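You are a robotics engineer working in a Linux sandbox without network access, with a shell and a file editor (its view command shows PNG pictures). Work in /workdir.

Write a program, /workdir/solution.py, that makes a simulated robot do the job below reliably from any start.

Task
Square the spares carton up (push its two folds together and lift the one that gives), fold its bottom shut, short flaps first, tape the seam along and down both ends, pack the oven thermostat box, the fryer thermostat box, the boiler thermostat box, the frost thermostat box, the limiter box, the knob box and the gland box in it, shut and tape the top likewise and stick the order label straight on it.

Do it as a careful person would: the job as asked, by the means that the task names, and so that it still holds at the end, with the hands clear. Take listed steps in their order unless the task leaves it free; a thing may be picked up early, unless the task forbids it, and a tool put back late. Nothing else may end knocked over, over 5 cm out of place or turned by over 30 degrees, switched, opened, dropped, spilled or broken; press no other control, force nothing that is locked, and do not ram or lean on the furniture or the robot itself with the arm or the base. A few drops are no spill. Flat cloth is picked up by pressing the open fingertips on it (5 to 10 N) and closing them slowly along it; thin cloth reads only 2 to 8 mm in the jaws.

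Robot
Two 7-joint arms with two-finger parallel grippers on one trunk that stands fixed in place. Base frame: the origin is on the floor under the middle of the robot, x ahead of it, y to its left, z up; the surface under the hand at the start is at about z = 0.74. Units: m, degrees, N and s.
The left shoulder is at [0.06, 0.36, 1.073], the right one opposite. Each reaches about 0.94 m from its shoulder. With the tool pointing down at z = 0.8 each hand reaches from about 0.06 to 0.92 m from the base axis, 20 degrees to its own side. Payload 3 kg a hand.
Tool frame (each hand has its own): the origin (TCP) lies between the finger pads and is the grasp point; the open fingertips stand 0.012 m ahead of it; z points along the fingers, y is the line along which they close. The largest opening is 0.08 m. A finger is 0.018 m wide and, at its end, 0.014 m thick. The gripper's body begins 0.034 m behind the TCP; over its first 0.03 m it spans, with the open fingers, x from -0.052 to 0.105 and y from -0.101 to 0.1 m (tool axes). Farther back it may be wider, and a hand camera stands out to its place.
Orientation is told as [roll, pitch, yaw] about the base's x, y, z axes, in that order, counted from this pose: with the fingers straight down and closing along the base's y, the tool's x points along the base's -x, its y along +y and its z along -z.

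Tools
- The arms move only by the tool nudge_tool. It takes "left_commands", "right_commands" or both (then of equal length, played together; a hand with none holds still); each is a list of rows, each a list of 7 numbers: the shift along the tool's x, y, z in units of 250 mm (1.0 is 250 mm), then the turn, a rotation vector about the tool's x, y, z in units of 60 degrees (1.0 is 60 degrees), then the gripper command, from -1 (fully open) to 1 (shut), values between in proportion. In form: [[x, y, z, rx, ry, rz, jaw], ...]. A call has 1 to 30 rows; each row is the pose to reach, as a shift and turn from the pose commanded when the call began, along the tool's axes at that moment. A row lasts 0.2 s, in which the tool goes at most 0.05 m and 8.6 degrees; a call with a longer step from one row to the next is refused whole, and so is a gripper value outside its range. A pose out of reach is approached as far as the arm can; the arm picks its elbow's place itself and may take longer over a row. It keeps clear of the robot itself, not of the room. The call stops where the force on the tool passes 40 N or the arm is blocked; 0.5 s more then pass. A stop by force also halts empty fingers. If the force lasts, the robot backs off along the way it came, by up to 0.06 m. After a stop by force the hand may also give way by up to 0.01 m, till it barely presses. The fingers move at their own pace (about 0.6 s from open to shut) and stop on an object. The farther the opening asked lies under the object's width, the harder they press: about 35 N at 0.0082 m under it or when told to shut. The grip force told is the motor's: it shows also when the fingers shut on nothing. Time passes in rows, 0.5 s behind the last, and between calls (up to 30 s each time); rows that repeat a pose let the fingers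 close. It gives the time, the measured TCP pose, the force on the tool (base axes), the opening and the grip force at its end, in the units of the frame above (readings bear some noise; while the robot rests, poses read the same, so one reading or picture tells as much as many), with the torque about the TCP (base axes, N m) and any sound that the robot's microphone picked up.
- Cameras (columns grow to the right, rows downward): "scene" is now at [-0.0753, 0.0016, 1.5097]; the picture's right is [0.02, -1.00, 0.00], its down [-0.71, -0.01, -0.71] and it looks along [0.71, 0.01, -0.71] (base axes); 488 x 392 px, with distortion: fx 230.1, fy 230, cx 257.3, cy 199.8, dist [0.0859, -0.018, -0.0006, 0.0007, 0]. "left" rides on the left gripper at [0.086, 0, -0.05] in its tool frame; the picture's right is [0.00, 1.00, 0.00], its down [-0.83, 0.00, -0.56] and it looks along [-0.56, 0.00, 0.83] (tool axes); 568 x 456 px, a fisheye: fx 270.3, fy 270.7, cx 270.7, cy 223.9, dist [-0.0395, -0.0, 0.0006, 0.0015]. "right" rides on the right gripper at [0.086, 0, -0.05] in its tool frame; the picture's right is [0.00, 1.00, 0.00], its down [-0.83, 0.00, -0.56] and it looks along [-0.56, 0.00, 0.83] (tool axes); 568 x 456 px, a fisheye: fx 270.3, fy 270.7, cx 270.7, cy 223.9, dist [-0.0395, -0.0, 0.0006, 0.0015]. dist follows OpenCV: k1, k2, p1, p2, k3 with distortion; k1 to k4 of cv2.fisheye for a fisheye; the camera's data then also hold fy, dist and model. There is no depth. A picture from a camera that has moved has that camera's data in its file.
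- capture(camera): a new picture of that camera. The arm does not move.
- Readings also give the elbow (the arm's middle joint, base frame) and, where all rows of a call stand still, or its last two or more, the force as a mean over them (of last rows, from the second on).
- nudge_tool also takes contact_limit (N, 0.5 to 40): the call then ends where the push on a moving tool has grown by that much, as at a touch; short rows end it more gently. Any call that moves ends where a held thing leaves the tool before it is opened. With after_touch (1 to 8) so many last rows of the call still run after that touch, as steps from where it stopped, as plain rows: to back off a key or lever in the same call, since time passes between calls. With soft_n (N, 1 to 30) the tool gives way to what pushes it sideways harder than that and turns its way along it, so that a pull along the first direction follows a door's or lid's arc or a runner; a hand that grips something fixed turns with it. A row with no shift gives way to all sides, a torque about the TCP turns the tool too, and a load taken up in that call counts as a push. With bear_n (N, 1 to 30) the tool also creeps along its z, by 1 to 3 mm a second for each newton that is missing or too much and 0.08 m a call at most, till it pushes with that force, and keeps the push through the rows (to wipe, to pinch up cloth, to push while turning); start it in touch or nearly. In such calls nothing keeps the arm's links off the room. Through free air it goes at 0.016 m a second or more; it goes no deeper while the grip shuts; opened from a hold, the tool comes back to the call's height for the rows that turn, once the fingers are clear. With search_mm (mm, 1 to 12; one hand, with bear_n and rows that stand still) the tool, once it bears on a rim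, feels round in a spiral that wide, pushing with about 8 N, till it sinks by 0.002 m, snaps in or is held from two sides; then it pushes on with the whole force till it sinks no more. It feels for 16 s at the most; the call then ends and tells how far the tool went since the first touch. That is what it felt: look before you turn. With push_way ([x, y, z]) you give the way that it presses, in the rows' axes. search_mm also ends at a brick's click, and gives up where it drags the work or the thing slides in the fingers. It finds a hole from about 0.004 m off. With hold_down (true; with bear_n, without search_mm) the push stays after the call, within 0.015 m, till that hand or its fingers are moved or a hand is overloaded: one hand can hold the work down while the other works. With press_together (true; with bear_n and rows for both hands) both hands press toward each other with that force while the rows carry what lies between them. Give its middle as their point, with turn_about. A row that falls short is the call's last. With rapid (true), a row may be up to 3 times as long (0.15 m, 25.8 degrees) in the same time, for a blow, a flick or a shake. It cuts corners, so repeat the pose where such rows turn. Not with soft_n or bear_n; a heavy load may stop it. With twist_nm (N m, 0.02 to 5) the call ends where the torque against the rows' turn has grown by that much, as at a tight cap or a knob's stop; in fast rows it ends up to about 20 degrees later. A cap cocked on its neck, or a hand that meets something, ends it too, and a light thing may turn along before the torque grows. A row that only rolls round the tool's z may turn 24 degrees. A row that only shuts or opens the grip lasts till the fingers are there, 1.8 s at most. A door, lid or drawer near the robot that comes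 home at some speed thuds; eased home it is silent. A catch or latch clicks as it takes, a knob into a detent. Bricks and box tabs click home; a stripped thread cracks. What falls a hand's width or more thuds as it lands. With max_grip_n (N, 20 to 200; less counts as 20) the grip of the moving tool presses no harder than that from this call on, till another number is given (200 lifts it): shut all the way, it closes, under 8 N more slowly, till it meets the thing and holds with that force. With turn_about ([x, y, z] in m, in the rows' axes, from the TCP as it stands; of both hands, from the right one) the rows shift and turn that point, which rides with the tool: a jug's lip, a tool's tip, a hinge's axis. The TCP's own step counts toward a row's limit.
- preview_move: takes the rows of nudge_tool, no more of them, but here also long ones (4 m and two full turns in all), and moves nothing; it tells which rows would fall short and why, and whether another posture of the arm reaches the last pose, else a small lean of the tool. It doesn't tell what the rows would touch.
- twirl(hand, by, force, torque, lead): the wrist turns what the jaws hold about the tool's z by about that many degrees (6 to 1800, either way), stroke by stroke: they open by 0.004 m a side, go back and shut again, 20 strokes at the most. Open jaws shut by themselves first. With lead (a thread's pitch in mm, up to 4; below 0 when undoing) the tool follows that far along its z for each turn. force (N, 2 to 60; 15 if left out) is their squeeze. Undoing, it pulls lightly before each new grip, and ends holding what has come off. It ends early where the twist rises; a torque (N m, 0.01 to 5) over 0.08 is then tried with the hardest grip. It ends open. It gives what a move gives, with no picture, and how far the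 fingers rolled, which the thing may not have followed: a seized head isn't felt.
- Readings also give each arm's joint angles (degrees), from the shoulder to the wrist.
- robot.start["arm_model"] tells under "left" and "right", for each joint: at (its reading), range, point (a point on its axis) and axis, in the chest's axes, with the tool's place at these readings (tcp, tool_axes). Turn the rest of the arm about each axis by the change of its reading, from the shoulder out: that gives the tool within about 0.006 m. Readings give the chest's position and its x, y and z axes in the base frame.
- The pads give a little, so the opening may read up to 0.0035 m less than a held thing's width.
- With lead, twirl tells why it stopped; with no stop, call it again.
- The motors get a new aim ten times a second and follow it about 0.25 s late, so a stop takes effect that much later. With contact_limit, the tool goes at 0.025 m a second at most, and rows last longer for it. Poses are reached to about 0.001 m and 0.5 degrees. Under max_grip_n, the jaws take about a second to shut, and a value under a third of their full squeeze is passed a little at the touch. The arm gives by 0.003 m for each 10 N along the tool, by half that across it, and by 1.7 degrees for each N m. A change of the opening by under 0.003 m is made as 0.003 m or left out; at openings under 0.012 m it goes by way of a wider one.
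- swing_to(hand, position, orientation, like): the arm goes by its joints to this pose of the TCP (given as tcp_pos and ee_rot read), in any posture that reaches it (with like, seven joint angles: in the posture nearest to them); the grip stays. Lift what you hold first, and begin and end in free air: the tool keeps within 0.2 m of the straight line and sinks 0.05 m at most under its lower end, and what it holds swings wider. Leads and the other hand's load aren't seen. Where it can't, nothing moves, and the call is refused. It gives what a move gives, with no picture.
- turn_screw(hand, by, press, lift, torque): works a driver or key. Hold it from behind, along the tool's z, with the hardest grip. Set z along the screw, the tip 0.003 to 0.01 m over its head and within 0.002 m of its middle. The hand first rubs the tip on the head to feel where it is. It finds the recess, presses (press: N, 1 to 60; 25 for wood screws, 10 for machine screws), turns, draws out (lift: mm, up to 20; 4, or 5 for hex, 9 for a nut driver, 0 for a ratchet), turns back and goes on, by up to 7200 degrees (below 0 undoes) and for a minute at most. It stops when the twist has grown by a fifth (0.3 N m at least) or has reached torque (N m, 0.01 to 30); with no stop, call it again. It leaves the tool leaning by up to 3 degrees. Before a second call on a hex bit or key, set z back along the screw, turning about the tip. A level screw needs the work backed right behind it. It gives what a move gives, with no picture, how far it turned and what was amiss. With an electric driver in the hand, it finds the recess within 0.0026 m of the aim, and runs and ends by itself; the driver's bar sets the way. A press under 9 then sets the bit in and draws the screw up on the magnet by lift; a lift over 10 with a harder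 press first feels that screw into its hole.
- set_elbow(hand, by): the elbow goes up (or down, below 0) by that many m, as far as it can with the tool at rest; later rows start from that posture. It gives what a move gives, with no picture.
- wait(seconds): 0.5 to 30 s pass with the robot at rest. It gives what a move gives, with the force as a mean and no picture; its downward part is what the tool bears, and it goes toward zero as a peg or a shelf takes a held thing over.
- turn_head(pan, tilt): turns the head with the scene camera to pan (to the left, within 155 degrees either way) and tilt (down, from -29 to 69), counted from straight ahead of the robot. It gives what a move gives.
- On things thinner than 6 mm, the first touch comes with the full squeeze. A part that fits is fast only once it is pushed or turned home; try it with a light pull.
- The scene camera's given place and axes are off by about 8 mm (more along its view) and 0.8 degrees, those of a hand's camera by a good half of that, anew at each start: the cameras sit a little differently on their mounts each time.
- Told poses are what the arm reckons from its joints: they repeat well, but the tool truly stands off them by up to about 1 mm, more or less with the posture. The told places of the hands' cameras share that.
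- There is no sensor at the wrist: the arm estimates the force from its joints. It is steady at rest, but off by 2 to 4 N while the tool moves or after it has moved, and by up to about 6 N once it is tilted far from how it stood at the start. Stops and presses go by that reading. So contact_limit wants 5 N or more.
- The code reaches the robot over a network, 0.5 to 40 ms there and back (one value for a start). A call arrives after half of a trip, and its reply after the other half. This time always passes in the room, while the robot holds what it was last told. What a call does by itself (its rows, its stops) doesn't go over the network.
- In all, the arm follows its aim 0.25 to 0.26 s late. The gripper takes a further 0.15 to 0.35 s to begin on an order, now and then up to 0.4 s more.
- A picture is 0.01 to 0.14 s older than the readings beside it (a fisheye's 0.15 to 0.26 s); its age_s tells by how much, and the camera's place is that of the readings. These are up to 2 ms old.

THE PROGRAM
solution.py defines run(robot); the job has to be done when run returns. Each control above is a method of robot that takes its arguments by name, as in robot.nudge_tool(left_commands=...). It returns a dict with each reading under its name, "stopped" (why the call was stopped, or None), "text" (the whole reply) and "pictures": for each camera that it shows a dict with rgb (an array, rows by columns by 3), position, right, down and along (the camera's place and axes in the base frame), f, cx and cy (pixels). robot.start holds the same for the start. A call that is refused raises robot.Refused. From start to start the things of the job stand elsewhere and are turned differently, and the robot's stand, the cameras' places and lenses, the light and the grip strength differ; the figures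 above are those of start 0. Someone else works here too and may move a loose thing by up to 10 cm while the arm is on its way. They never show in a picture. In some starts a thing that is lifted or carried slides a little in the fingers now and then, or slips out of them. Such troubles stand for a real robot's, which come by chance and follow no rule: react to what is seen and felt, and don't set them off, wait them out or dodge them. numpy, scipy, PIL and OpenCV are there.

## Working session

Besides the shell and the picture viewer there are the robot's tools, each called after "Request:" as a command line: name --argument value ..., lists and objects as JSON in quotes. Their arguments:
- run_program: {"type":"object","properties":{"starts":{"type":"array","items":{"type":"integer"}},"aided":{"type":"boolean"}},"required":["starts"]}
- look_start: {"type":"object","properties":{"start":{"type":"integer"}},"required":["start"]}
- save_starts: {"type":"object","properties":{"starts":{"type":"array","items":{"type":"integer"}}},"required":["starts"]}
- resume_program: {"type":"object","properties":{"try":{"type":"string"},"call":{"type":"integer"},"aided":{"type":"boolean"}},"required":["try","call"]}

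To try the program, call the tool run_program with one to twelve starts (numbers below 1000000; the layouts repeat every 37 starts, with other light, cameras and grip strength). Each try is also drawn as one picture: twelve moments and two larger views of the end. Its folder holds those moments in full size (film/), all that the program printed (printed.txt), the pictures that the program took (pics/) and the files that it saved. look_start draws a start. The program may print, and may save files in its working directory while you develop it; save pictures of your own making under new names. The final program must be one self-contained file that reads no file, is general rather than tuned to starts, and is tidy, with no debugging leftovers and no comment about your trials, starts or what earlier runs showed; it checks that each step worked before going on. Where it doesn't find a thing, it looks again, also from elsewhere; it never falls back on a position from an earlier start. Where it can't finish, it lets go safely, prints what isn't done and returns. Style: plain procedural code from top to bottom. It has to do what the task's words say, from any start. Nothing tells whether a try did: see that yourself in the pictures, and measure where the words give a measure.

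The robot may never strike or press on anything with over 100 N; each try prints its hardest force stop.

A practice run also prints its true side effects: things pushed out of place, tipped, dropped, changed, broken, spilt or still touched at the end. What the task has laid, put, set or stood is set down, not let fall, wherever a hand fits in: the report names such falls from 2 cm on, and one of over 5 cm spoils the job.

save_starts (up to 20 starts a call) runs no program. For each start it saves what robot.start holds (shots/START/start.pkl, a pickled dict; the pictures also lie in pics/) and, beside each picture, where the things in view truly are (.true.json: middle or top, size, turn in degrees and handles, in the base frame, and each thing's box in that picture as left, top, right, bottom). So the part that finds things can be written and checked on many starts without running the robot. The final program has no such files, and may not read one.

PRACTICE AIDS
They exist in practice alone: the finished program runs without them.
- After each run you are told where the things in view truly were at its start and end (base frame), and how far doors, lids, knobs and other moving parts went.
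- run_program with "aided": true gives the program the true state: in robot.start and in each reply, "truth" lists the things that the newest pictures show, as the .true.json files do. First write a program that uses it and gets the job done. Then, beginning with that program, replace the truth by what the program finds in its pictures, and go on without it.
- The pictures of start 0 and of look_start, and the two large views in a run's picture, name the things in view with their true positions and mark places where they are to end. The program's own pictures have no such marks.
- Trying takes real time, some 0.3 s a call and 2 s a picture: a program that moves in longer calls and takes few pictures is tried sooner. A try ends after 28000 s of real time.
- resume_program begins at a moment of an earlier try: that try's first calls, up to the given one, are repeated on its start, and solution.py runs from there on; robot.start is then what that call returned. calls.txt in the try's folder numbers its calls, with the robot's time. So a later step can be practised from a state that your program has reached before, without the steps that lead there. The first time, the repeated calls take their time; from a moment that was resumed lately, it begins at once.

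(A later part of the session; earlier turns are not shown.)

```bash
cd /workdir/dev; cat core.py; cat job.py
```

```text
from collections import namedtuple
from itertools import islice, product

import cv2
import numpy as np
from scipy.optimize import least_squares
from scipy.spatial.transform import Rotation as Rot

X, Y, Z = np.eye(3)
DOWN = np.diag([-1.0, 1.0, -1.0])  # tool axes with the fingers down, closing along y
SIDE = {'left': 1, 'right': -1}
TABLE = 0.74


class Trouble(Exception):
    """A step did not work and cannot be put right."""


class S:
    """What the robot last told and was last told."""
    robot = reply = None
    aim, jaw, heard = {}, {}, ''


# ---------------------------------------------------------------- geometry

def A(*v):
    return np.array(v, float)


def unit(v):
    return np.asarray(v, float) / np.linalg.norm(v)


def sin(deg):
    return np.sin(np.radians(deg))


def cos(deg):
    return np.cos(np.radians(deg))


def way(azimuth):
    return A(cos(azimuth), sin(azimuth), 0)


def azimuth(v):
    return np.degrees(np.arctan2(v[1], v[0]))


def near(angle, ref, period=360):
    """The equivalent of angle that lies nearest to ref."""
    return ref + (angle - ref + period / 2) % period - period / 2


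def rot(axis, deg):
    return Rot.from_rotvec(unit(axis) * np.radians(deg)).as_matrix()


def at(p, z):
    return A(p[0], p[1], z)


def upright(yaw):
    """Tool axes with the fingers straight down; the camera looks toward this azimuth."""
    return rot(Z, yaw) @ DOWN


def leaning(inward, lean):
    """Tool axes with the fingers lean degrees from straight down toward inward, camera on top."""
    z, x = inward * sin(lean) - Z * cos(lean), inward * cos(lean) + Z * sin(lean)
    return np.column_stack([x, np.cross(z, x), z])


def touching(point, R, across=0.009, along=0.0):
    """The pose that puts an edge or corner of the fingertips on point."""
    return point - R @ A(across, along, 0.012), R


def split(hand, R):
    """Tilt (a rotation vector) and twist (degrees, within the wrist's range) of a hand."""
    axis = np.cross(-Z, R[:, 2])
    size = np.linalg.norm(axis)
    tilt = axis / size * np.arctan2(size, -R[2, 2]) if size > 1e-9 else np.zeros(3)
    twist = azimuth((Rot.from_rotvec(-tilt).as_matrix() @ R @ DOWN)[:, 0])
    return tilt, near(twist, -SIDE[hand] * (55 if R[2, 2] < -0.52 else 20))


# ---------------------------------------------------------------- arms

def pose(hand):
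    turn = Rot.from_euler('xyz', S.reply[hand + '_ee_rot'], degrees=True).as_matrix()
    return A(*S.reply[hand + '_tcp_pos']), turn @ DOWN


def lag(hand):
    """How far the tool is held back from where it was sent."""
    return S.aim[hand][0] - pose(hand)[0]


def opening(hand):
    return S.reply[hand + '_opening']


def begin(robot):
    S.robot, S.reply = robot, robot.start
    for hand in SIDE:
        S.aim[hand], S.jaw[hand] = pose(hand), opening(hand)


def play(paths, jaws=None, **options):
    """Run a list of poses (and an opening, or a list of them) per hand."""
    count = len(next(iter(paths.values())))
    widths = {hand: np.broadcast_to((jaws or {}).get(hand, S.jaw[hand]), count) for hand in paths}
    wide = any(Rot.from_matrix(S.aim[hand][1].T @ R).magnitude() > 2.6 for hand in paths for _, R in paths[hand])
    size = 20 if wide else 30
    for first in range(0, count, size):
        part, rows = slice(first, first + size), {}
        for hand, path in paths.items():
            p0, R0 = S.aim[hand]
            rows[hand + '_commands'] = [
                [*(R0.T @ (p - p0) / 0.25).tolist(), *(Rot.from_matrix(R0.T @ R).as_rotvec(degrees=True) / 60).tolist(),
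                 float(np.clip(1 - width / 0.04, -1, 1))] for (p, R), width in zip(path[part], widths[hand][part])]
            S.jaw[hand] = widths[hand][part][-1]
        S.reply = S.robot.nudge_tool(**rows, **options)
        lines = S.reply['text'].split('\n')
        S.heard += ''.join(line for line in lines if line.startswith('heard'))
        halt = S.reply['stopped'] or ('a pose is out of reach' if 'hand out of reach' in S.reply['text'] else None)
        for hand, path in paths.items():
            S.aim[hand] = pose(hand) if halt else path[part][-1]
        need(not halt, halt)


def go(step=0.04, turn=8, jaws=None, hold=0, options=None, **targets):
    """Move one or both hands through a pose or a list of poses, by step m and turn degrees a row."""
    targets = {hand: t if isinstance(t, list) else [t] for hand, t in targets.items()}
    paths = {hand: [S.aim[hand]] for hand in targets}
    for leg in zip(*targets.values()):
        legs, rows = {}, 1
        for hand, (p1, R1) in zip(targets, leg):
            p0, R0 = paths[hand][-1]
            (t0, w0), (t1, w1) = split(hand, R0), split(hand, R1)
            legs[hand] = np.r_[p0, t0, w0], np.r_[p1, t1, w1]
            rows = max(rows, np.linalg.norm(p1 - p0) / step, (np.degrees(np.linalg.norm(t1 - t0)) + abs(w1 - w0)) / turn)
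        for hand, (a, b) in legs.items():
            for v in np.linspace(a, b, int(np.ceil(rows - 1e-6)) + 1)[1:]:
                paths[hand].append((v[:3], Rot.from_rotvec(v[3:6]).as_matrix() @ upright(v[6])))
    play({hand: path[1:] + path[-1:] * hold for hand, path in paths.items()}, jaws, **(options or {}))


def both(poses, jaw=None, **how):
    """Move both hands through poses(hand)."""
    go(left=poses('left'), right=poses('right'), jaws=None if jaw is None else dict.fromkeys(SIDE, jaw), **how)


def shifted(hand, by):
    return S.aim[hand][0] + by, S.aim[hand][1]


def shift(hand, by, **how):
    go(**{hand: shifted(hand, by)}, **how)


def grip(hand, width, rows=3, **options):
    play({hand: [S.aim[hand]] * rows}, {hand: width}, **options)


def need(fact, otherwise):
    if not fact:
        raise Trouble(otherwise)


def reach(hand, joints):
    """The tool's pose at these joint angles."""
    model = S.robot.start['arm_model'][hand]
    turns = Rot.from_rotvec(np.radians(joints - A(*model['at']))[:, None] * np.array(model['axis'])).as_matrix()
    R, p = np.eye(3), np.zeros(3)
    for turn, point in zip(turns, np.array(model['point'])):
        R, p = R @ turn, p + R @ (point - turn @ point)
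    return R @ model['tcp'] + p + S.robot.start['chest position'], R @ np.array(model['tool_axes']).T


def posture(hand, p, R, swivel=0):
    """Joint angles for a pose with the elbow up and clear of the joints' ends, or None."""
    low, high = np.array(S.robot.start['arm_model'][hand]['range']).T
    side, (tilt, twist) = SIDE[hand], split(hand, R)
    bearing = -side * azimuth(p - A(0.06, side * 0.36, 0))
    guess = A(bearing, 25, 0, 110, -side * np.degrees(tilt[0]), 55, bearing + side * twist)

    def error(q):
        p1, R1 = reach(hand, q)
        cramped = np.maximum(0, 20 - np.minimum(q - low, high - q))
        return np.r_[1000 * (p - p1), 300 * Rot.from_matrix(R @ R1.T).as_rotvec(), 0.01 * (q[2] - swivel), 0.03 * cramped]

    found = least_squares(error, np.clip(guess, low + 4, high - 4), bounds=(low + 3, high - 3), max_nfev=40)
    return found.x if np.linalg.norm(found.fun[:6]) < 1 else None


def settle(hand, swivel=0):
    """Bring the arm back to its usual posture if its elbow has wandered, or swing the elbow out by swivel degrees."""
    p, R = S.aim[hand]
    joints = posture(hand, p, R, swivel)
    if joints is not None and np.abs(joints - S.reply[hand + '_joint angles']).max() > (10 if swivel else 35):
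        print('   settle', hand, np.round(S.reply[hand + '_joint angles']), np.round(joints))  #DEV
        S.reply = S.robot.swing_to(hand=hand, position=p.tolist(), like=joints.tolist(),
                                   orientation=Rot.from_matrix(R @ DOWN).as_euler('xyz', degrees=True).tolist())
        S.aim[hand] = pose(hand) if S.reply['stopped'] else (p, R)


def elbows_up(*hands):
    """Leaning a hand swings its elbow out until forearm and hand line up; this brings it back with the tool at rest."""
    for hand in hands or SIDE:
        if abs(S.reply[hand + '_joint angles'][2]) > 25:
            S.reply = S.robot.set_elbow(hand=hand, by=0.3)
            print('   elbow', hand, S.reply['stopped'], qq(), mm(lag(hand)))  #DEV


def picture(camera):
    reply = S.robot.capture(camera=camera)
    record(camera, reply)  #DEV
    return reply['pictures'][camera]


# ---------------------------------------------------------------- the carton

LONG, WIDE, CARD, FLAP = 0.120, 0.085, 0.004, 0.085  # half the inside length and width; thickness; length of a flap
BOTTOM_UP, TOP_UP = 0.929, 0.845  # height of the shut upper face, either way up


def inward(hand, line=Y):
    """The direction along line that leads from this hand's side to the middle."""
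    return -SIDE[hand] * line * np.sign(line[1])


def stand_back(spot):
    """Both hands rise and go to the sides of the spot, looking at it."""
    def path(hand):
        p, R = S.aim[hand]
        rest = at(spot, 1.0) - 0.33 * inward(hand)
        high = max(p[2], 1.0)
        return [(at(p, high), R), (at(rest, high), leaning(inward(hand), 78)), (rest, leaning(inward(hand), 78))]
    both(path, jaw=0.08)
    for hand in SIDE:
        settle(hand)


def clasp(axis, most):
    """Close both hands in along the axis until they press firmly on what is between them."""
    for _ in range(int(most / 0.002)):
        if sum(lag(hand) @ inward(hand, axis) for hand in SIDE) > 0.008:
            return True
        both(lambda hand: shifted(hand, 0.002 * inward(hand, axis)), hold=1)
    return False


def carry(legs, step=0.012, turn=4):
    """Move both hands as one body; a leg is the place of their middle and their turn from now."""
    middle = (S.aim['left'][0] + S.aim['right'][0]) / 2
    both(lambda hand: [(p + T @ (S.aim[hand][0] - middle), T @ S.aim[hand][1]) for p, T in legs], step=step, turn=turn)


def half_span(opened):
    """Half the distance between the two folds of a tube that is opened by this angle."""
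    return np.sqrt(LONG ** 2 + WIDE ** 2 + 2 * LONG * WIDE * cos(opened))


def square_up(middle, yaw, spot):
    """Push the folds together, lift the right one, open the tube to its stop and stand it bottom up."""
    u = way(yaw)
    middle = middle - 0.018 * np.cross(Z, u)
    corner = at(middle, TABLE + CARD + 0.0005) + (LONG - WIDE) * u

    def edge(hand, point, lean):
        return touching(point, leaning(SIDE[hand] * u, lean) @ rot(Z, 180), -0.009)

    def lying(opened, rocked, push, leans, up=0.0):
        folds = {'left': corner + 2 * LONG * (Z * sin(rocked) - u * cos(rocked)),
                 'right': corner + 2 * WIDE * (u * cos(opened - rocked) + Z * sin(opened - rocked)) - 0.002 * Z}
        squeeze = push * unit(folds['right'] - folds['left'])
        return {hand: edge(hand, folds[hand] + SIDE[hand] * squeeze + up * Z, lean) for hand, lean in zip(SIDE, leans)}

    def hanging(opened, leans):
        height = TABLE + 0.02 + 2 * LONG * WIDE * sin(opened) / half_span(opened)
        return {hand: edge(hand, at(middle, height) - SIDE[hand] * half_span(opened) * u, lean) for hand, lean in zip(SIDE, leans)}

    def at_folds(push, up):
        return lying(2, 0, push, (9, 6.5), up).get

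    def through(*stages, step=0.008):
        both(lambda hand: [stage[hand] for stage in stages], step=step, turn=4, hold=1)
        st('open')  #DEV
        return sum(lag(hand) @ inward(hand, u) for hand in SIDE)

    both(at_folds(-0.015, 0.12), jaw=0.03)
    for hand in SIDE:
        settle(hand)
    both(at_folds(-0.008, 0.015), step=0.02)
    both(at_folds(-0.008, 0), step=0.004, hold=1)
    need(through(lying(2, 0, 0.004, (9, 6.5)), step=0.003) > 0.003, 'the fingertips missed the folds')
    through(lying(6.5, 0, 0.004, (9, 6.5)), lying(6.5, 0, 0.008, (9, 6.5)), lying(8, 0, 0.011, (9, 7)), step=0.002)
    strain = through(lying(13, 0, 0.009, (9, 9)), lying(20, 0, 0.007, (9, 11)), lying(32, 2, 0.004, (11, 11)), step=0.005)
    print(strain)  #DEV
    if strain > 0.015:
        through(lying(20, 0, -0.001, (9, 11)), lying(2, 0, 0.001, (9, 6.5)))
        raise Trouble('the fold did not give')
    through(lying(40, 10, 0.003, (15, 11)), lying(50, 17, 0.002, (22, 15)), hanging(62, (30, 22)))
    elbows_up()
    through(hanging(76, (38, 30)), hanging(90, (45, 38)))
    elbows_up()
    through(hanging(105, (52, 46)), hanging(120, (58, 53)), hanging(135, (64, 60)))
    elbows_up()
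    need(clasp(u, 0.02), 'the carton did not open between the hands')
    st('clasp')  #DEV
    held, over = (S.aim['left'][0] + S.aim['right'][0]) / 2, at(spot, 0.98) - 0.02 * X
    carry([(at(held, 0.95), np.eye(3)), (over, rot(Z, -90 - yaw))])
    carry([(over, rot(Y, roll)) for roll in (30, 60, 90)])
    st('rolled')  #DEV
    rolled = dict(S.aim)
    squeeze = half_span(135) - ((rolled['left'][0] + rolled['left'][1] @ A(-0.009, 0, 0.012)) - (rolled['right'][0] + rolled['right'][1] @ A(-0.009, 0, 0.012)))[1] / 2

    def standing(hand, opened, seam, z, push):
        fold = LONG * way(seam) - WIDE * way(seam + opened - 180)
        R = rot(Z, (seam - 45) * (0.8 if hand == 'left' else -0.2)) @ rolled[hand][1]
        return touching(at(spot, z) + SIDE[hand] * (fold - push * unit(fold)), R, -0.009)

    both(lambda hand: [standing(hand, 135, seam, z, squeeze) for seam, z in ((45, 0.96), (56, 0.94), (68, 0.92))], step=0.01, turn=4)
    both(lambda hand: standing(hand, 135, 68, 0.897, squeeze), step=0.005)
    st('down'); print(squeeze)  #DEV
    both(lambda hand: [standing(hand, opened, seam, 0.897, 0) for opened, seam in ((125, 75), (112, 84), (100, 90), (75, 90))], step=0.008)
    st('eased', 't')  #DEV
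    both(lambda hand: standing(hand, 65, 90, 0.897, -0.03), step=0.012)


def on_flap(hinge, inn, angle, radius):
    """A point on the outer face of a flap that is folded in by angle."""
    return hinge + radius * (inn * sin(angle) + Z * cos(angle)) + CARD * (Z * sin(angle) - inn * cos(angle))


def crease_shorts(centre, yaw, top):
    """Fold both short flaps in with spread fingertips, which also squares the loose tube."""
    def fingers(hand, angle, back=0.0):
        inn = inward(hand, way(yaw))
        hinge = at(centre, top - 0.0065) - (LONG + back) * inn
        return touching(on_flap(hinge, inn, angle, 0.03), leaning(inn, 72), -0.009)

    both(lambda hand: fingers(hand, 0, 0.06), jaw=0.06)
    both(lambda hand: [fingers(hand, angle) for angle in (0, 20, 40, 60, 80, 105)], step=0.006, hold=1)
    st('creased', 'b')  #DEV
    both(lambda hand: [fingers(hand, 70), fingers(hand, 35), fingers(hand, 35, 0.06)], step=0.012)


def crease_long(centre, yaw, top, far, start):
    """One finger of each hand holds a short flap down while the other draws a long flap over it and presses it flat."""
    across = np.cross(inward('right', way(yaw)), Z) * (-1 if far else 1)

    def fingers(hand, deep, angle, roll, width, up=0.0, back=0.0):
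        inn = inward(hand, way(yaw))
        R = rot(np.cross(Z, across), roll) @ leaning(inn, 72)
        hinge = at(centre, top - 0.0065 + up) - (LONG + back) * inn + (deep - WIDE) * across
        return touching(on_flap(hinge, inn, angle, 0.028), R, -0.009, -np.sign(R[2, 1]) * (width / 2 + 0.014))

    def curl(hands, keys, counts):
        rows = np.vstack([np.linspace(a, b, count + 1)[1:] for a, b, count in zip(keys, keys[1:], counts)])
        play({hand: [fingers(hand, *row) for row in rows] for hand in hands}, dict.fromkeys(hands, rows[:, 3]))
        st('curled', 'bt'[top < 0.9])  #DEV

    before, held = (0.058, start, 17, 0.08, 0, 0.06), (0.069, 108, 17, 0.08, -0.005, 0)
    pinched, slid_out, flat = (0.069, 96, 64, 0.016, -0.005, 0), (0.122, 108, 25, 0.052, 0, 0), (0.122, 100, 2, 0.052, 0, 0)
    both(lambda hand: fingers(hand, *before), jaw=0.08)
    curl(SIDE, [before, (0.058, start, 17, 0.08, 0, 0), (0.069, 88, 17, 0.08, 0, 0), held, held], (7, 3 + (88 - start) // 10, 4, 1))
    curl(SIDE, [held, (0.069, 101, 56, 0.072, -0.005, 0), pinched], (9, 14))
    for hand in SIDE:
        curl([hand], [pinched, (0.073, 84, 60, 0.022, 0, 0), (0.093, 84, 44, 0.031, 0, 0), (0.122, 84, 25, 0.052, 0, 0), slid_out], (3, 3, 5, 3))
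    curl(SIDE, [slid_out, flat, flat], (6, 1))
    curl(SIDE, [flat, (0.105, 90, 2, 0.052, 0.075, 0), (0.105, 90, 2, 0.052, 0.075, 0.07)], (7, 4))


def quarter_turn(centre, yaw, top, spot):
    """Two fingertips push the walls near opposite corners until the carton has turned left by a quarter."""
    askew = near(yaw, 0, 90)
    deep, broad = (WIDE, LONG) if abs(sin(yaw)) > 0.7 else (LONG, WIDE)

    def finger(hand, share, gap=0.0, back=0.0):
        arm = rot(Z, askew + share * (90 - askew)) @ A(deep + CARD + gap, broad - 0.014 + back, 0)
        point = at(centre + share * (spot - centre) + SIDE[hand] * arm, top - 0.012)
        return touching(point, leaning(inward(hand, way(90 + askew * (1 - share))), 68), 0.009, 0.014)

    both(lambda hand: [finger(hand, 0, 0.012, 0.07), finger(hand, 0, 0.012)], jaw=0)
    both(lambda hand: [finger(hand, share) for share in np.linspace(0, 1, 19)], step=0.012, hold=1)
    both(lambda hand: finger(hand, 1, 0.06), step=0.02)
    st('turned', 'bt'[top < 0.9])  #DEV


def hold_shut(centre, yaw, top):
    """The left hand closes down on both long flaps, near the robot's end."""
    along = way(near(yaw, 0, 180))
    R = upright(azimuth(along))

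    def tent(angle):
        return at(centre - 0.095 * along, top + 0.0095 + 0.072 * cos(angle) + CARD * sin(angle)), R

    angles = np.arange(45, 97, 3)
    gaps = np.minimum(0.08, 2 * (WIDE - 0.072 * sin(np.minimum(angles + 3, 90)) + CARD * cos(np.minimum(angles + 3, 90))))
    go(left=[(at(S.aim['left'][0], top + 0.14), S.aim['left'][1]), (tent(0)[0] + 0.04 * Z, R)], jaws={'left': 0.08})
    settle('left')
    go(left=tent(42), step=0.012)
    play({'left': [tent(angle) for angle in angles]}, {'left': gaps})
    st('tent', 'bt'[top < 0.9])  #DEV


# ---------------------------------------------------------------- the tape gun

ROLLER, ROLLER_R = A(-0.182, -0.035, 0), 0.0125  # the roller's middle, from the grip, and its radius
BRACE = rot(Y, -19)  # with the hand tilted so, the handle's tail rests under the wrist and the gun cannot tip


def gun_grip(place, yaw, z):
    return at(place, z), upright(yaw) @ BRACE


def slide_gun(place, yaw, by):
    """Shift the gun along the table by the top of its handle."""
    go(right=[(at(place, 0.83), upright(yaw)), (at(place, 0.787), upright(yaw))], jaws={'right': 0.05}, step=0.02)
    grip('right', 0)
    shift('right', by, step=0.006, hold=1)
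    grip('right', 0.06)
    shift('right', 0.04 * Z)


def take_gun(place, yaw, feeder):
    go(right=[(at(S.aim['right'][0], 1.02), S.aim['right'][1]), (at(place + 0.06 * way(yaw), 1.0), upright(yaw))], jaws={'right': 0.06})
    settle('right')
    shift('right', -0.05 * Z, hold=1)
    place, yaw = see_gun(True)
    p, R = gun_grip(place, yaw, 0.769)
    aside = next((d for d in np.arange(0, 0.06, 0.01) if clearance(hand_points(0.06) @ R.T + p + d * way(yaw + 90), [feeder]) > 0.006), 0.06) * way(yaw + 90)
    print('   aside', mm(aside))  #DEV
    if aside.any():
        slide_gun(place, yaw, aside)
    go(right=gun_grip(place + aside, yaw, 0.82))
    go(right=gun_grip(place + aside, yaw, 0.769), step=0.012, hold=1)
    grip('right', 0, 4, max_grip_n=200)
    need(0.017 < opening('right') < 0.026, 'the tape gun was not in the jaws')
    snap('gun gripped', 'scene'); print('   force', S.reply['right_finger_force'])  #DEV
    go(right=gun_grip(place + aside, yaw, 0.95), step=0.02)
    snap('gun lifted', 'scene')  #DEV
    return place, yaw, aside


def put_gun_back(place, yaw, aside):
    go(right=[(at(S.aim['right'][0], 1.1) - 0.15 * Y, S.aim['right'][1]), gun_grip(place + aside, yaw, 1.0), gun_grip(place + aside, yaw, 0.8)])
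    snap('gun back', 'scene')  #DEV
    go(right=gun_grip(place + aside - 0.002 * way(yaw), yaw, 0.7695), step=0.005, hold=1)
    grip('right', 0.06)
    shift('right', 0.06 * Z)
    if aside.any():
        slide_gun(place + aside, yaw, -aside)
    shift('right', 0.12 * Z)


def tape(centre, yaw, top):
    """Run the gun up the far end, along the seam and down the near end, and cut the tape there."""
    along = way(near(yaw, 0, 180))
    end, leftward = LONG + CARD, np.cross(Z, along)

    def gun(x, z, slope, sag=0.0):
        R = rot(leftward, -slope) @ np.column_stack([Z, along, leftward])
        return at(centre + x * along, top + z) - R @ ROLLER, R @ BRACE @ rot(Z, -sag)

    start = gun(end + 0.03, 0.09, 3)
    go(right=[(at(S.aim['right'][0], start[0][2]), S.aim['right'][1]), (start[0] - 0.12 * leftward, start[1]), start])
    settle('right')
    snap('gun start', 'left')  #DEV
    hold_shut(centre, yaw, top)
    go(right=gun(end + 0.03, -0.054, 3), step=0.02)
    go(right=gun(end + ROLLER_R - 0.02, -0.054, 3), step=0.003, hold=2)
    st('far'); print(opening('right'))  #DEV
    go(right=gun(end + ROLLER_R - 0.02, 0.0145, 3), step=0.005, hold=1)
    go(right=[gun(end - 0.01, 0.008, 10), gun(end - 0.07, 0.008, 10)], step=0.005, hold=1)
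    st('begun', 'bt'[top < 0.9]); print(opening('right'))  #DEV

    R = leaning(-leftward, 58)
    press = touching(at(centre - 0.035 * along + 0.056 * leftward, top), R, -0.009)[0]
    shift('left', 0.04 * Z, step=0.01)
    go(left=[(at(centre - 0.115 * along + 0.17 * leftward, top + 0.1), S.aim['left'][1]), (press + 0.05 * Z, R)], jaws={'left': 0.08})
    go(left=(press - 0.0065 * Z, R), step=0.008, hold=1)

    go(right=gun(0.008 - end, 0.008, 10), step=0.012, hold=1)
    st('top')  #DEV
    go(right=[gun(-end - 0.005, 0.0155, 10), gun(-end - 0.022, 0.0135, 10)], step=0.012)
    sag = 0
    for slope, z in ((50, 0.0095), (80, 0.005), (101, 0.0015)):
        go(right=gun(-end - 0.025, z, slope, sag), hold=1)
        sag = max(0, (opening('right') - 0.0218) / 0.0003)
    touch = 0.006 - end - ROLLER_R
    go(right=[gun(-end - 0.025, -0.0065, 101, sag), gun(touch, -0.0065, 101, sag)], step=0.004, hold=1)
    go(right=gun(touch, -0.054, 101, sag), step=0.005, hold=1)
    st('near'); print(opening('right'), sag)  #DEV
    S.heard = ''
    go(right=[gun(touch, -0.054, slope) for slope in (80, 60, 50, 42)] + [gun(touch - 0.002, -0.054, 36)], step=0.005, turn=4, hold=2)
    need('snap' in S.heard, 'the tape was not cut')
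    go(right=gun(-end - 0.06, -0.054, 36), step=0.008)
    shift('left', 0.05 * Z, step=0.01)
    st('taped', 'bt'[top < 0.9])  #DEV


def flip(centre, yaw, spot):
    """Press the long walls between both hands and turn the carton over."""
    line, wall = way(near(yaw, 0, 180) + 90), WIDE + CARD

    def hands(hand, middle, across, turned, half):
        inn, dip = inward(hand, across), -12 * cos(turned)
        R = rot(across, turned - 180) @ leaning(inn, 90 - dip)
        return middle - (half + 0.012 * cos(dip) + 0.009 * abs(sin(dip))) * inn, R

    low, over, high, down = at(centre, 0.86), at(centre, 0.96), at(spot, 0.96), at(spot, 0.811)
    both(lambda hand: [hands(hand, at(centre, 1.0), line, turned, 0.23) for turned in (180, 90, 0)], jaw=0.07)
    both(lambda hand: [hands(hand, over, line, 0, wall + 0.012), hands(hand, low, line, 0, wall + 0.012)], step=0.02)
    both(lambda hand: hands(hand, low, line, 0, wall - 0.002), step=0.004, hold=1)
    need(clasp(line, 0.012), 'the carton was not between the hands')
    half = (S.aim['left'][0] - S.aim['right'][0]) @ line / 2 - 0.012 * cos(12) - 0.009 * sin(12) - 0.002
    st('clasp'); print(half)  #DEV
    both(lambda hand: [hands(hand, low, line, 0, half), hands(hand, over, line, 0, half), hands(hand, high, Y, 0, half)], step=0.012)
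    st('lifted')  #DEV
    both(lambda hand: [hands(hand, high, Y, turned, half) for turned in range(5, 181, 5)], step=0.012, hold=1)
    st('over')  #DEV
    both(lambda hand: hands(hand, down + 0.015 * Z, Y, 180, half), step=0.012)
    both(lambda hand: hands(hand, down, Y, 180, half), step=0.004, hold=1)
    st('down')  #DEV
    both(lambda hand: hands(hand, down, Y, 180, wall + 0.008), step=0.004)
    both(lambda hand: hands(hand, at(spot, 0.87), Y, 180, wall + 0.05), step=0.02)
    st('flipped', 't')  #DEV


def splay(centre, yaw):
    """Bend both long top flaps outward, so that they lead the hand in."""
    def fingers(hand, out, z):
        inn = inward(hand, way(yaw + 90))
        return at(centre - out * inn, z), upright(azimuth(inn))

    both(lambda hand: [fingers(hand, 0.2, 1.0), fingers(hand, 0.064, 0.98), fingers(hand, 0.064, 0.917)], jaw=0.06)
    both(lambda hand: fingers(hand, WIDE + 0.023, 0.917), step=0.006, hold=1)
    st('splayed', 't')  #DEV
    both(lambda hand: [fingers(hand, 0.075, 0.917), fingers(hand, 0.075, 0.98), fingers(hand, 0.2, 1.0)], step=0.02)
    st('splayed', 't')  #DEV
```

```bash
cd /workdir/dev; cat pack.py; cat label.py; cat aid.py; cat main.py
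```

```text
# ---------------------------------------------------------------- the boxes

BOXES = {'oven thermostat': (0.052, 0.074, 0.040), 'fryer thermostat': (0.052, 0.074, 0.040),
         'boiler thermostat': (0.052, 0.074, 0.040), 'frost thermostat': (0.052, 0.074, 0.040),
         'limiter': (0.046, 0.060, 0.036), 'knob': (0.048, 0.050, 0.042), 'gland': (0.046, 0.060, 0.030)}
BITE, HOVER, ABOVE = 0.005, 0.09, 1.0  # depth of a grip; distance of the last look; height for carrying
Block = namedtuple('Block', 'centre yaw size')  # stands on the table; size[0] lies along yaw
Grasp = namedtuple('Grasp', 'hand turn lean skew spare offset')


def hand_points(width):
    """Points on the outside of a hand, in its tool frame."""
    fingers = [(x, side * (width / 2 + y), z) for x in (-0.009, 0.009) for side in (-1, 1)
               for y, z in ((0, 0.012), (0.014, 0.012), (0.015, -0.01), (0.022, -0.03))]
    palm = [(side * x, y, z) for side in (-1, 1) for x, z in ((0.022, -0.034), (0.032, -0.1)) for y in np.linspace(-0.1, 0.1, 9)]
    fittings = [(x, y, z) for x in (-0.052, 0.07, 0.108) for y in (-0.02, 0.02) for z in (-0.046, -0.088)]
    wrist = [(0.055 * cos(a), 0.055 * sin(a), z) for a in range(0, 360, 45) for z in (-0.12, -0.2)]
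    return np.array(fingers + palm + fittings + wrist)


def clearance(points, blocks):
    """The least gap between these points and the table or the blocks."""
    gaps = [points[:, 2].min() - TABLE]
    for block in blocks:
        local = np.abs((points - at(block.centre, TABLE)) @ rot(Z, block.yaw))
        gaps.append((local - A(0.5, 0.5, 1) * block.size).max(axis=1).min())
    return min(gaps)


def span(box, grasp):
    """How wide a box is between the jaws."""
    return box.size[0 if grasp.turn % 180 else 1] / cos(grasp.skew) + 0.018 * abs(sin(grasp.skew))


def grasp_pose(box, grasp):
    """The pose and the opening with which the hand comes to a box."""
    yaw = box.yaw + grasp.turn + grasp.skew
    R = rot(way(yaw - 90), grasp.lean) @ upright(yaw)
    depth = 0.01 if grasp.lean else BITE
    return at(box.centre, TABLE + box.size[2] - depth) - grasp.offset * way(yaw), R, min(0.08, span(box, grasp) + grasp.spare)


def can_grasp(box, grasp, blocks):
    p, R, width = grasp_pose(box, grasp)
    side = SIDE[grasp.hand]
    arm = p - A(0.06, 0.36 * side, 1.073)
    if not -228 < side * split(grasp.hand, R)[1] < 95 or np.linalg.norm(arm - 0.22 * R[:, 2]) > 0.84:
        return False
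    points = np.vstack([hand_points(width) - back * Z for back in (0, 0.03, 0.06, HOVER)]) @ R.T + p
    farther = p + 0.005 * unit(at(arm, 0))
    return clearance(points, blocks) > grasp.spare / 5 and all(posture(grasp.hand, farther + up * Z, R) is not None for up in (0, 0.1))


def packing_grasps(box):
    """Upright grasps across the narrow side, off its middle by as much as the hand needs in the carton."""
    turns = sorted((-90, 90), key=lambda turn: abs(near(box.yaw + turn, -60) + 60))
    return [Grasp('left', turn, 0, 0, spare, box.size[1] / 2 - 0.023) for spare in (0.018, 0.01) for turn in turns]


def any_grasps(box):
    """Every way to pick a box up, the surest first."""
    hands = [hand for hand in SIDE if hand == 'left' or box.centre[1] < 0.1]
    grasps = [Grasp(*choice) for choice in product(hands, (-90, 90, 0, 180), (0, 15, -15, 28, -28, 33, -45, 45, -56, 56),
                                                   (0, 12, -12, 24, -24), (0.018, 0.008, 0.004), (0, 0.011, -0.011))]
    tight = {g: min(g.spare, 0.08 - span(box, g)) for g in grasps}
    return sorted((g for g in grasps if tight[g] > 0.0035 and not (g.skew and g.offset)), key=lambda g: (
        abs(g.lean) + 1.5 * abs(g.skew) + 70 * (g.hand == 'right') + 4000 * (0.018 - tight[g]) + 2000 * abs(g.offset)))


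def first_grasp(box, grasps, blocks):
    return next((grasp for grasp in grasps if can_grasp(box, grasp, blocks)), None)


def packing_carton(spot):
    return Block(spot, 0, (2 * WIDE + 0.04, 2 * LONG + 0.02, 0.195))


def plan_move(box, others, obstacles, barred, spot):
    """A grasp and a free place from which the box can be packed, or None. Barred are discs to stay out of."""
    grid = [A(x, y, 0) for x in np.arange(0.52, 0.81, 0.02) for y in np.arange(0.2, 0.57, 0.02)]

    def room(p):
        return min([0.12] + [np.linalg.norm(p - other.centre) for other in others] + [np.linalg.norm(p - q) - r + 0.12 for q, r in barred])

    places = sorted((p for p in grid if room(p) > 0.09), key=lambda p: 0.01 * np.linalg.norm(p - A(0.62, 0.42, 0)) - room(p))
    for grasp in islice((g for g in any_grasps(box) if can_grasp(box, g, others + obstacles)), 6):
        for p, facing in product(places, (-90, -60, -30, 0, -120, -150, 180, 30, 60)):
            moved = Block(p, facing - grasp.turn, box.size)
            if can_grasp(moved, grasp._replace(skew=0), others + obstacles) and first_grasp(moved, packing_grasps(moved), others + [packing_carton(spot)]):
                return grasp, moved
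    return None


def over(hand, p, R, width=None, swivel=0):
    """Rise, cross over to above p, and turn the hand on the way."""
    here, turned = S.aim[hand]
    shoulder = A(0.06, 0.36 * SIDE[hand], 0)

    def drawn_in(q):
        arm = at(q, 0) - shoulder
        return at(shoulder + arm * min(1, 0.74 / np.linalg.norm(arm)), ABOVE)

    legs = [(at(here, max(here[2], 0.88)), turned), (drawn_in(here), turned), (drawn_in(p), R)]
    go(**{hand: legs}, jaws={hand: width} if width else None)
    settle(hand, swivel)


def holds(hand, width):
    return width - 0.006 < opening(hand) < width + 0.016


def pick(boxes, name, grasp):
    """Come up to a box, look once more and take it."""
    hand, box = grasp.hand, boxes[name]
    p, R, width = grasp_pose(box, grasp)
    over(hand, p - HOVER * R[:, 2], R, width)
    go(**{hand: (p - HOVER * R[:, 2], R)}, step=0.03, hold=1)
    seen = boxes[name] = see_box(name, box, hand)
    need(np.linalg.norm(seen.centre - box.centre) < 0.015 and abs(near(seen.yaw - box.yaw, 0)) < 12 and seen.size == box.size,
         f'the {name} box is not where it was')
    p, R, width = grasp_pose(seen, grasp)
    go(**{hand: [(p - 0.035 * R[:, 2], R), (p, R)]}, step=0.012, hold=1)
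    grip(hand, 0, 2, max_grip_n=20)
    print('   gripped', name, opening(hand), S.reply[hand + '_finger_force'], qq(), S.reply['clock'])  #DEV
    need(holds(hand, box.size[0 if grasp.turn % 180 else 1]), f'the {name} box is not in the jaws')
    shift(hand, 0.06 * Z, step=0.015)


def lower(hand, most):
    """Go down until what is held touches."""
    try:
        shift(hand, -most * Z, step=0.002, options={'contact_limit': 8})
    except Trouble:
        need(opening(hand) > 0.03, 'the box slipped out')


def move_box(boxes, name, grasp, place):
    """Put a box down in another place on the table."""
    pick(boxes, name, grasp)
    hand, (p, R, width) = grasp.hand, grasp_pose(place, grasp._replace(skew=0))
    over(hand, p, R)
    go(**{hand: (p + 0.025 * Z, R)}, step=0.03)
    go(**{hand: (p, R)}, step=0.006, hold=1)
    st('placed')  #DEV
    grip(hand, width)
    shift(hand, 0.06 * Z, step=0.015)
    boxes[name] = place


def stow(box, centre, yaw, row, tilt, floor):
    """Set the held box down in one row of the carton; a tilted hand reaches farther toward the left end."""
    along = way(near(yaw, 90, 180))
    across = row * np.cross(along, Z)
    R = rot(np.cross(along, Z), tilt) @ upright(azimuth(across))
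    width, _, height = box.size
    middle, end = (0.033, 0.047) if tilt else (0, -0.017)

    def inside(s, z):
        return at(centre + 0.028 * across + s * along, z), R

    low = floor + width / 2 * sin(tilt) + (height - BITE) * cos(tilt)
    over('left', *inside(middle, ABOVE), swivel=40)
    held()  #DEV
    go(left=[inside(middle, ABOVE), inside(middle, low + 0.06), inside(end, low + 0.014)], step=0.02)
    lower('left', 0.017)
    st('set'); print(opening('left'), pose('left')[0][2] - low, S.reply['stopped'], qq())  #DEV
    grip('left', width + 0.01)
    shift('left', -0.012 * R[:, 2], step=0.004, jaws={'left': width + (0.024 if tilt else 0.01)})
    shift('left', -0.018 * R[:, 2], step=0.006)
    go(left=[inside(middle, low + 0.06), inside(middle, ABOVE)], step=0.03)


def clear_away(boxes, obstacles, barred, spot):
    """Move the boxes that stand in the way or out of an upright hand's reach."""
    for _ in range(4):
        for name in sorted(boxes, key=lambda name: np.linalg.norm(boxes[name].centre - spot)):
            box = boxes[name]
            if any(np.linalg.norm(box.centre - q) < r - 0.02 for q, r in barred) or not first_grasp(box, packing_grasps(box), [packing_carton(spot)]):
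                plan = plan_move(box, [boxes[other] for other in boxes if other != name], obstacles, barred, spot)
                print('   move', name, plan and (tuple(plan[0]), mm(plan[1].centre), plan[1].yaw))  #DEV
                if plan:
                    try:
                        move_box(boxes, name, *plan)
                    except Trouble as trouble:
                        print(trouble, S.reply['clock'], mm(pose(plan[0].hand)[0]))
                        grip(plan[0].hand, 0.08)
                        boxes[name] = see_box(name, box, plan[0].hand)


def pack(boxes, spot):
    """The four thermostats go on the floor in two rows, the three small boxes on top of them."""
    slots = [(1, 30, 0.748), (-1, 30, 0.748), (1, 0, 0.748), (-1, 0, 0.748), (1, 30, 0.788), (-1, 0, 0.788), (1, 0, 0.788)]
    for name, slot in zip(BOXES, slots):
        for _ in range(6):
            box, others = boxes[name], [boxes[other] for other in boxes if other != name]
            grasp = first_grasp(box, packing_grasps(box), others + [packing_carton(spot)])
            try:
                if grasp:
                    pick(boxes, name, grasp)
                    stow(box, *see_carton(TOP_UP), *slot)
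                    del boxes[name]
                    print('   packed', name, S.robot.n); show_boxes()  #DEV
                    break
                plan = plan_move(box, others, [packing_carton(spot)], [(spot, 0.265)], spot)
                need(plan, f'the {name} box cannot be reached')
                print('   move', name, plan[0])  #DEV
                move_box(boxes, name, *plan)
            except Trouble as trouble:
                print(trouble, S.reply['clock'], mm(pose('left')[0]))
                need(opening('left') < 0.02 or S.jaw['left'] > 0, 'still held')
                grip('left', 0.08)
                boxes[name] = see_box(name, box, 'left')
        need(name not in boxes, f'the {name} box could not be picked up')


# ---------------------------------------------------------------- the label

LABEL_Z, LABEL_GRIP = 0.815, A(-0.052, -0.030, 0)  # its height on the feeder; where it is pinched, from its middle


def sideways(heading, dip):
    """Tool axes of a hand that points along heading, dip degrees down, and closes from above and below."""
    z, x = way(heading) * cos(dip) - Z * sin(dip), way(heading + 90)
    return np.column_stack([x, np.cross(z, x), z])


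def take_label(centre, heading):
    """Pinch the corner that stands out from the feeder and peel the label off."""
    go(right=[(at(S.aim['right'][0], 1.02), S.aim['right'][1]), (at(centre, 0.98), upright(heading))], hold=1)
    centre, heading = see_label(True)
    R, p = sideways(heading + 75, 33), at(centre, LABEL_Z + 0.005) + rot(Z, heading) @ LABEL_GRIP
    before = p - 0.04 * way(heading + 75)
    go(right=[(at(S.aim['right'][0], 1.02), S.aim['right'][1]), (at(before, 1.0), R)], jaws={'right': 0.03})
    settle('right')
    go(right=(before, R), step=0.03)
    go(right=(p, R), step=0.01, hold=1)
    lb('in')  #DEV
    grip('right', 0, 3, max_grip_n=20)
    lb('shut')  #DEV
    go(right=[(p + 0.035 * Z, R), (p + 0.105 * Z + 0.02 * way(heading), R), (p + 0.145 * Z + 0.02 * way(heading), R)], step=0.005)
    lb('up')  #DEV


def stick_label(centre, yaw, top):
    """Lay the label on the right flap, hold its far half down, let go of it and wipe it flat."""
    heading = near(yaw, 0, 180)
    frame, R = rot(Z, heading), sideways(heading + 75, 0)

    def on_top(x, y, z):
        return at(centre, top) + frame @ A(x, y - 0.044, z)

    def pinch(z, back=0.0):
        return on_top(*LABEL_GRIP[:2], z) - back * R[:, 2], R

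    go(right=[(at(S.aim['right'][0], 1.0), S.aim['right'][1]), pinch(1.0 - top, 0.12)])
    settle('right')
    go(right=pinch(0.08), step=0.03)
    lb('over'); snap('label over', 'right')  #DEV
    go(right=pinch(0.022), step=0.005, hold=1)
    lb('laid')  #DEV
    P = leaning(-frame[:, 1], 25)
    go(left=[(at(S.aim['left'][0], 1.0), S.aim['left'][1]), touching(on_top(0.025, 0.01, 0.1), P, -0.009)], jaws={'left': 0})
    settle('left')
    go(left=touching(on_top(0.025, 0.01, 0.02), P, -0.009), step=0.02)
    go(left=touching(on_top(0.025, 0.01, -0.003), P, -0.009), step=0.005, hold=1)
    lb('pressed')  #DEV
    go(right=pinch(0.028), jaws={'right': 0.02}, hold=3)
    lb('open')  #DEV
    go(right=pinch(0.03, 0.036), step=0.004)
    lb('out')  #DEV
    go(right=[pinch(0.06, 0.06), pinch(0.16, 0.16)], step=0.03)
    shift('left', 0.03 * Z, step=0.01)
    go(left=(on_top(0.046, 0, 0.04), upright(heading)))
    for width, direction in ((0.004, -1), (0.04, 1)):
        go(left=[(on_top(direction * x, 0, 0.012 + z), upright(heading)) for x in np.linspace(-0.046, 0.046, 7) for z in (0.008, -0.004, -0.004, 0.008)],
           jaws={'left': width}, step=0.016)
        lb('dabbed')  #DEV

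import pickle
OUT = open('log.txt', 'w')
_print = print
def print(*a): _print(*a, file=OUT, flush=True)
LOG, TRUE, TAG, QUIET, LOUD = [], {}, [''], False, ('end',)
def record(camera, reply):
    t = reply.get('truth') or []
    if isinstance(t, dict): t = t.get('things', t)
    TRUE.update({x['name']: x for x in t})
    LOG.append({'cam': camera, 'tag': TAG[0], 'pic': reply['pictures'][camera], 'truth': t, 'pose': {h: pose(h) for h in SIDE}, 'open': {h: opening(h) for h in SIDE}})
def dump(): pickle.dump(LOG, open('log.pkl', 'wb'))
def mm(v): return '[' + ' '.join(f'{1000 * x:.0f}' for x in v) + ']'
def qq(): return 'qL' + str(np.round(S.reply['left_joint angles']).astype(int)).replace('  ', ' ') + ' qR' + str(np.round(S.reply['right_joint angles']).astype(int)).replace('  ', ' ')
def angles():
    a = {''.join(w[0] for w in n[14:].split()): t['now'] for n, t in TRUE.items() if n.startswith('spares carton') and 'now' in t}
    a['th'] = a.get('lw') or a.get('rw') or 180 - a.get('bw', 180)
    return a
def st(tag, which='', shoot=True):
    if shoot: TRUE.clear(); TAG[0] = tag; picture('scene')
    g = lambda v: '[' + ' '.join(f'{x:.0f}' for x in v) + ']'
    a = angles(); c = TRUE.get('spares carton inside', {}); f = TRUE.get('spares carton', {})
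    if QUIET and tag not in LOUD: S.heard = ''; return
    print(tag, 'F', g(S.reply['left_ft_force']), g(S.reply['right_ft_force']), 'lag', mm(lag('left')), mm(lag('right')), f"th={a['th']:.0f}",
          ' '.join(f'{k}={a[k]:.0f}' for k in ([n + which + 'f' for n in 'lrfb'] if which else []) if k in a), mm(c.get('top', f.get('centre', []))), c.get('yaw', f.get('yaw')), 'tilt', f.get('tilt'), S.heard.replace('heard: ', ' '))
    S.heard = ''
def true_flat():
    c = TRUE['spares carton inside']; u = way(c['yaw'])
    return at(A(*c['top']) + 0.045 * np.cross(Z, u) + 0.085 * u, 0), c['yaw']
def true_carton():
    th = angles()['th'] or 90
    if 'spares carton inside' in TRUE:
        c = TRUE['spares carton inside']; up = 1 if c['top'][2] > 0.85 else -1; u = way(c['yaw']); n = up * np.cross(Z, u)
        return at(A(*c['top']) - 0.085 * n + 0.085 * (cos(th) * u + sin(th) * n), 0), c['yaw'], th
    c = TRUE['spares carton']; up = 1 if c['centre'][2] > 0.84 else -1; u = way(c['yaw']); n = up * np.cross(Z, u)
    return at(A(*c['centre']) + 0.002 * n + 0.085 * (cos(th) * u + sin(th) * n), 0), c['yaw'], th
def see_carton(top):
    TRUE.clear(); TAG[0] = 'look'; picture('scene')
    if S.aim['left'][1][2, 2] > -0.5: picture('left')
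    picture('right')
    c, yaw, th = true_carton(); print('   carton', mm(c), yaw, th); return c, yaw
def snap(tag, cam):
    TRUE.clear(); TAG[0] = tag; picture(cam); t = TRUE.get('red tape gun'); p, R = pose('right')
    if t and tag.startswith('gun'): print('  ', tag, mm(BRACE @ R.T @ (t['centre'] - p)), t['yaw'], t['tilt'], opening('right'))
def see_gun(close=False):
    if close: TRUE.clear(); TAG[0] = 'gun hover'; picture('right')
    t = TRUE.get('red tape gun')
    if not t: picture('right'); t = TRUE['red tape gun']
    return at(A(*t['centre']) + rot(Z, t['yaw']) @ A(-0.042, -0.017, 0), 0), t['yaw']
class Count:
    def __init__(s, robot, n): s.r, s.n = robot, n
    def __getattr__(s, k):
        v = getattr(s.r, k)
        if k in ('start', 'Refused'): return v
        def f(**a):
            out = v(**a); s.n += 1; return out
        return f
def true_box(name):
    t = TRUE[name + ' box']
    if t['tilt'] > 3: print('   TILTED', name, t)
    return Block(at(t['centre'], 0), t['yaw'], BOXES[name])
def see_box(name, box, hand):
    TRUE.clear(); TAG[0] = 'box ' + name; picture(hand)
    if name + ' box' not in TRUE: print('   not in hand picture'); picture('scene')
    b = true_box(name); b = b._replace(yaw=near(b.yaw, box.yaw, 180))
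    if np.linalg.norm(b.centre - box.centre) > 0.003: print('   MOVED', name, mm(b.centre - box.centre), round(b.yaw - box.yaw))
    return b
def show_boxes():
    TRUE.clear(); TAG[0] = 'inside'; picture('left')
    print('  ', ' '.join(f"{k[:3]}{mm(t['centre'])}{near(t['yaw'], 90, 180):.0f}/{t['tilt']}" for k, t in TRUE.items() if k.endswith(' box') and np.linalg.norm(at(t['centre'], 0) - SPOT) < 0.14))
def held(hand='left'):
    TRUE.clear(); TAG[0] = 'held'; picture(hand); p, R = pose(hand)
    for k, t in TRUE.items():
        if k.endswith(' box') and t['centre'][2] > 0.85: print('   held', k, mm(R.T @ (t['centre'] - p)), t['tilt'])
def see_label(close=False):
    TRUE.clear(); TAG[0] = 'label hover' if close else 'label'; picture('right' if close else 'scene')
    if 'order label' not in TRUE: picture('right')
    t = TRUE['order label']; return at(t['centre'], 0), near(t['yaw'] + 90, 0, 180)
def lb(tag):
    TRUE.clear(); TAG[0] = 'label ' + tag; picture('scene'); picture('left'); t = TRUE.get('order label', {}); g = lambda v: '[' + ' '.join(f'{x:.0f}' for x in v) + ']'
    if QUIET and tag not in LOUD: S.heard = ''; return
    print(tag, 'F', g(S.reply['left_ft_force']), g(S.reply['right_ft_force']), 'lag', mm(lag('left')), mm(lag('right')), opening('right'), mm(t.get('centre', [])), t.get('yaw'), t.get('tilt'), t.get('foot_top_z'), S.heard); S.heard = ''
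def true_feeder():
    c, h = see_label(); return Block(c + 0.026 * way(h), h, (0.118, 0.12, 0.076))

FROM, CALL, UNTIL = 'trap', 92, 'flip'
SPOT, GUN = A(0.63, -0.049, 0), None
def run(robot):
    global SPOT, GUN
    robot = Count(robot, CALL); begin(robot); on = [False]
    def stage(name):
        if name == FROM: on[0] = True
        if on[0]: print('==', name, 'call', robot.n, 't', S.reply['clock'])
        if name == UNTIL: on[0] = False
        return on[0]
    def all_boxes():
        TRUE.clear(); picture('scene'); picture('left'); picture('right'); return {k: true_box(k) for k in BOXES}
    try:
        if stage('start'):
            park = lambda hand: (A(0.4, 0.5 * SIDE[hand], 1.1), DOWN)
            both(park, hold=1); TAG[0] = 'first'; picture('scene'); middle, yaw = true_flat()
            for hand in SIDE:
                for turn in (0, -90, -180):
                    go(**{hand: (at(middle - 0.045 * way(turn * SIDE[hand]), 1.05), upright(turn * SIDE[hand]))}, hold=1); TAG[0] = 'flat'; picture(hand)
                go(**{hand: park(hand)}); settle(hand)
            both(lambda hand: (A(0.6, 0.32 * SIDE[hand], 1.14), DOWN), hold=1); TAG[0] = 'survey'; boxes = all_boxes(); go(right=park('right'))
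            middle, yaw = true_flat(); GUN = see_gun(); SPOT = A(0.63, max(np.clip(middle[1] - 0.03, -0.08, 0.08), GUN[0][1] + 0.31), 0); print(SPOT, GUN)
            clear_away(boxes, [Block(middle, yaw, (0.41, 0.275, 0.016))], [(SPOT, 0.265), (middle - 0.205 * way(yaw), 0.09)], SPOT)
            go(left=(A(0.45, 0.45, 1.1), DOWN), right=(A(0.45, -0.45, 1.1), DOWN))
        if stage('square'):
            picture('scene'); square_up(*true_flat(), SPOT); stand_back(SPOT)
        if stage('shorts'):
            crease_shorts(*see_carton(BOTTOM_UP), BOTTOM_UP); stand_back(SPOT)
        if stage('trap'):
            crease_long(*see_carton(BOTTOM_UP), BOTTOM_UP, False, 40); stand_back(SPOT)
            crease_long(*see_carton(BOTTOM_UP), BOTTOM_UP, True, 70); stand_back(SPOT)
        if stage('turn1'):
            quarter_turn(*see_carton(BOTTOM_UP), BOTTOM_UP, SPOT); stand_back(SPOT)
        if stage('tape1'):
            c = see_carton(BOTTOM_UP); GUN = take_gun(*see_gun(), true_feeder()); tape(*c, BOTTOM_UP); put_gun_back(*GUN); stand_back(SPOT)
        if stage('flip'):
            flip(*see_carton(BOTTOM_UP), SPOT); stand_back(SPOT)
        if stage('splay'):
            splay(*see_carton(TOP_UP)); stand_back(SPOT)
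        if stage('turn2'):
            quarter_turn(*see_carton(TOP_UP), TOP_UP, SPOT); stand_back(SPOT)
        if stage('pack'):
            pack(all_boxes(), SPOT); stand_back(SPOT)
        if stage('trap2'):
            crease_long(*see_carton(TOP_UP), TOP_UP, False, 0); stand_back(SPOT)
            crease_long(*see_carton(TOP_UP), TOP_UP, True, 70); stand_back(SPOT)
        if stage('turn3'):
            quarter_turn(*see_carton(TOP_UP), TOP_UP, SPOT); stand_back(SPOT)
        if stage('tape2'):
            c = see_carton(TOP_UP); GUN = take_gun(*see_gun(), true_feeder()); tape(*c, TOP_UP); put_gun_back(*GUN); stand_back(SPOT)
        if stage('label'):
            take_label(*see_label()); stick_label(*see_carton(TOP_UP), TOP_UP); stand_back(SPOT); lb('done'); picture('right')
        stage('end')
    except Trouble as e: _print('TROUBLE', e); print('TROUBLE', e, qq()); st('end', 'b')
    finally: dump()
```

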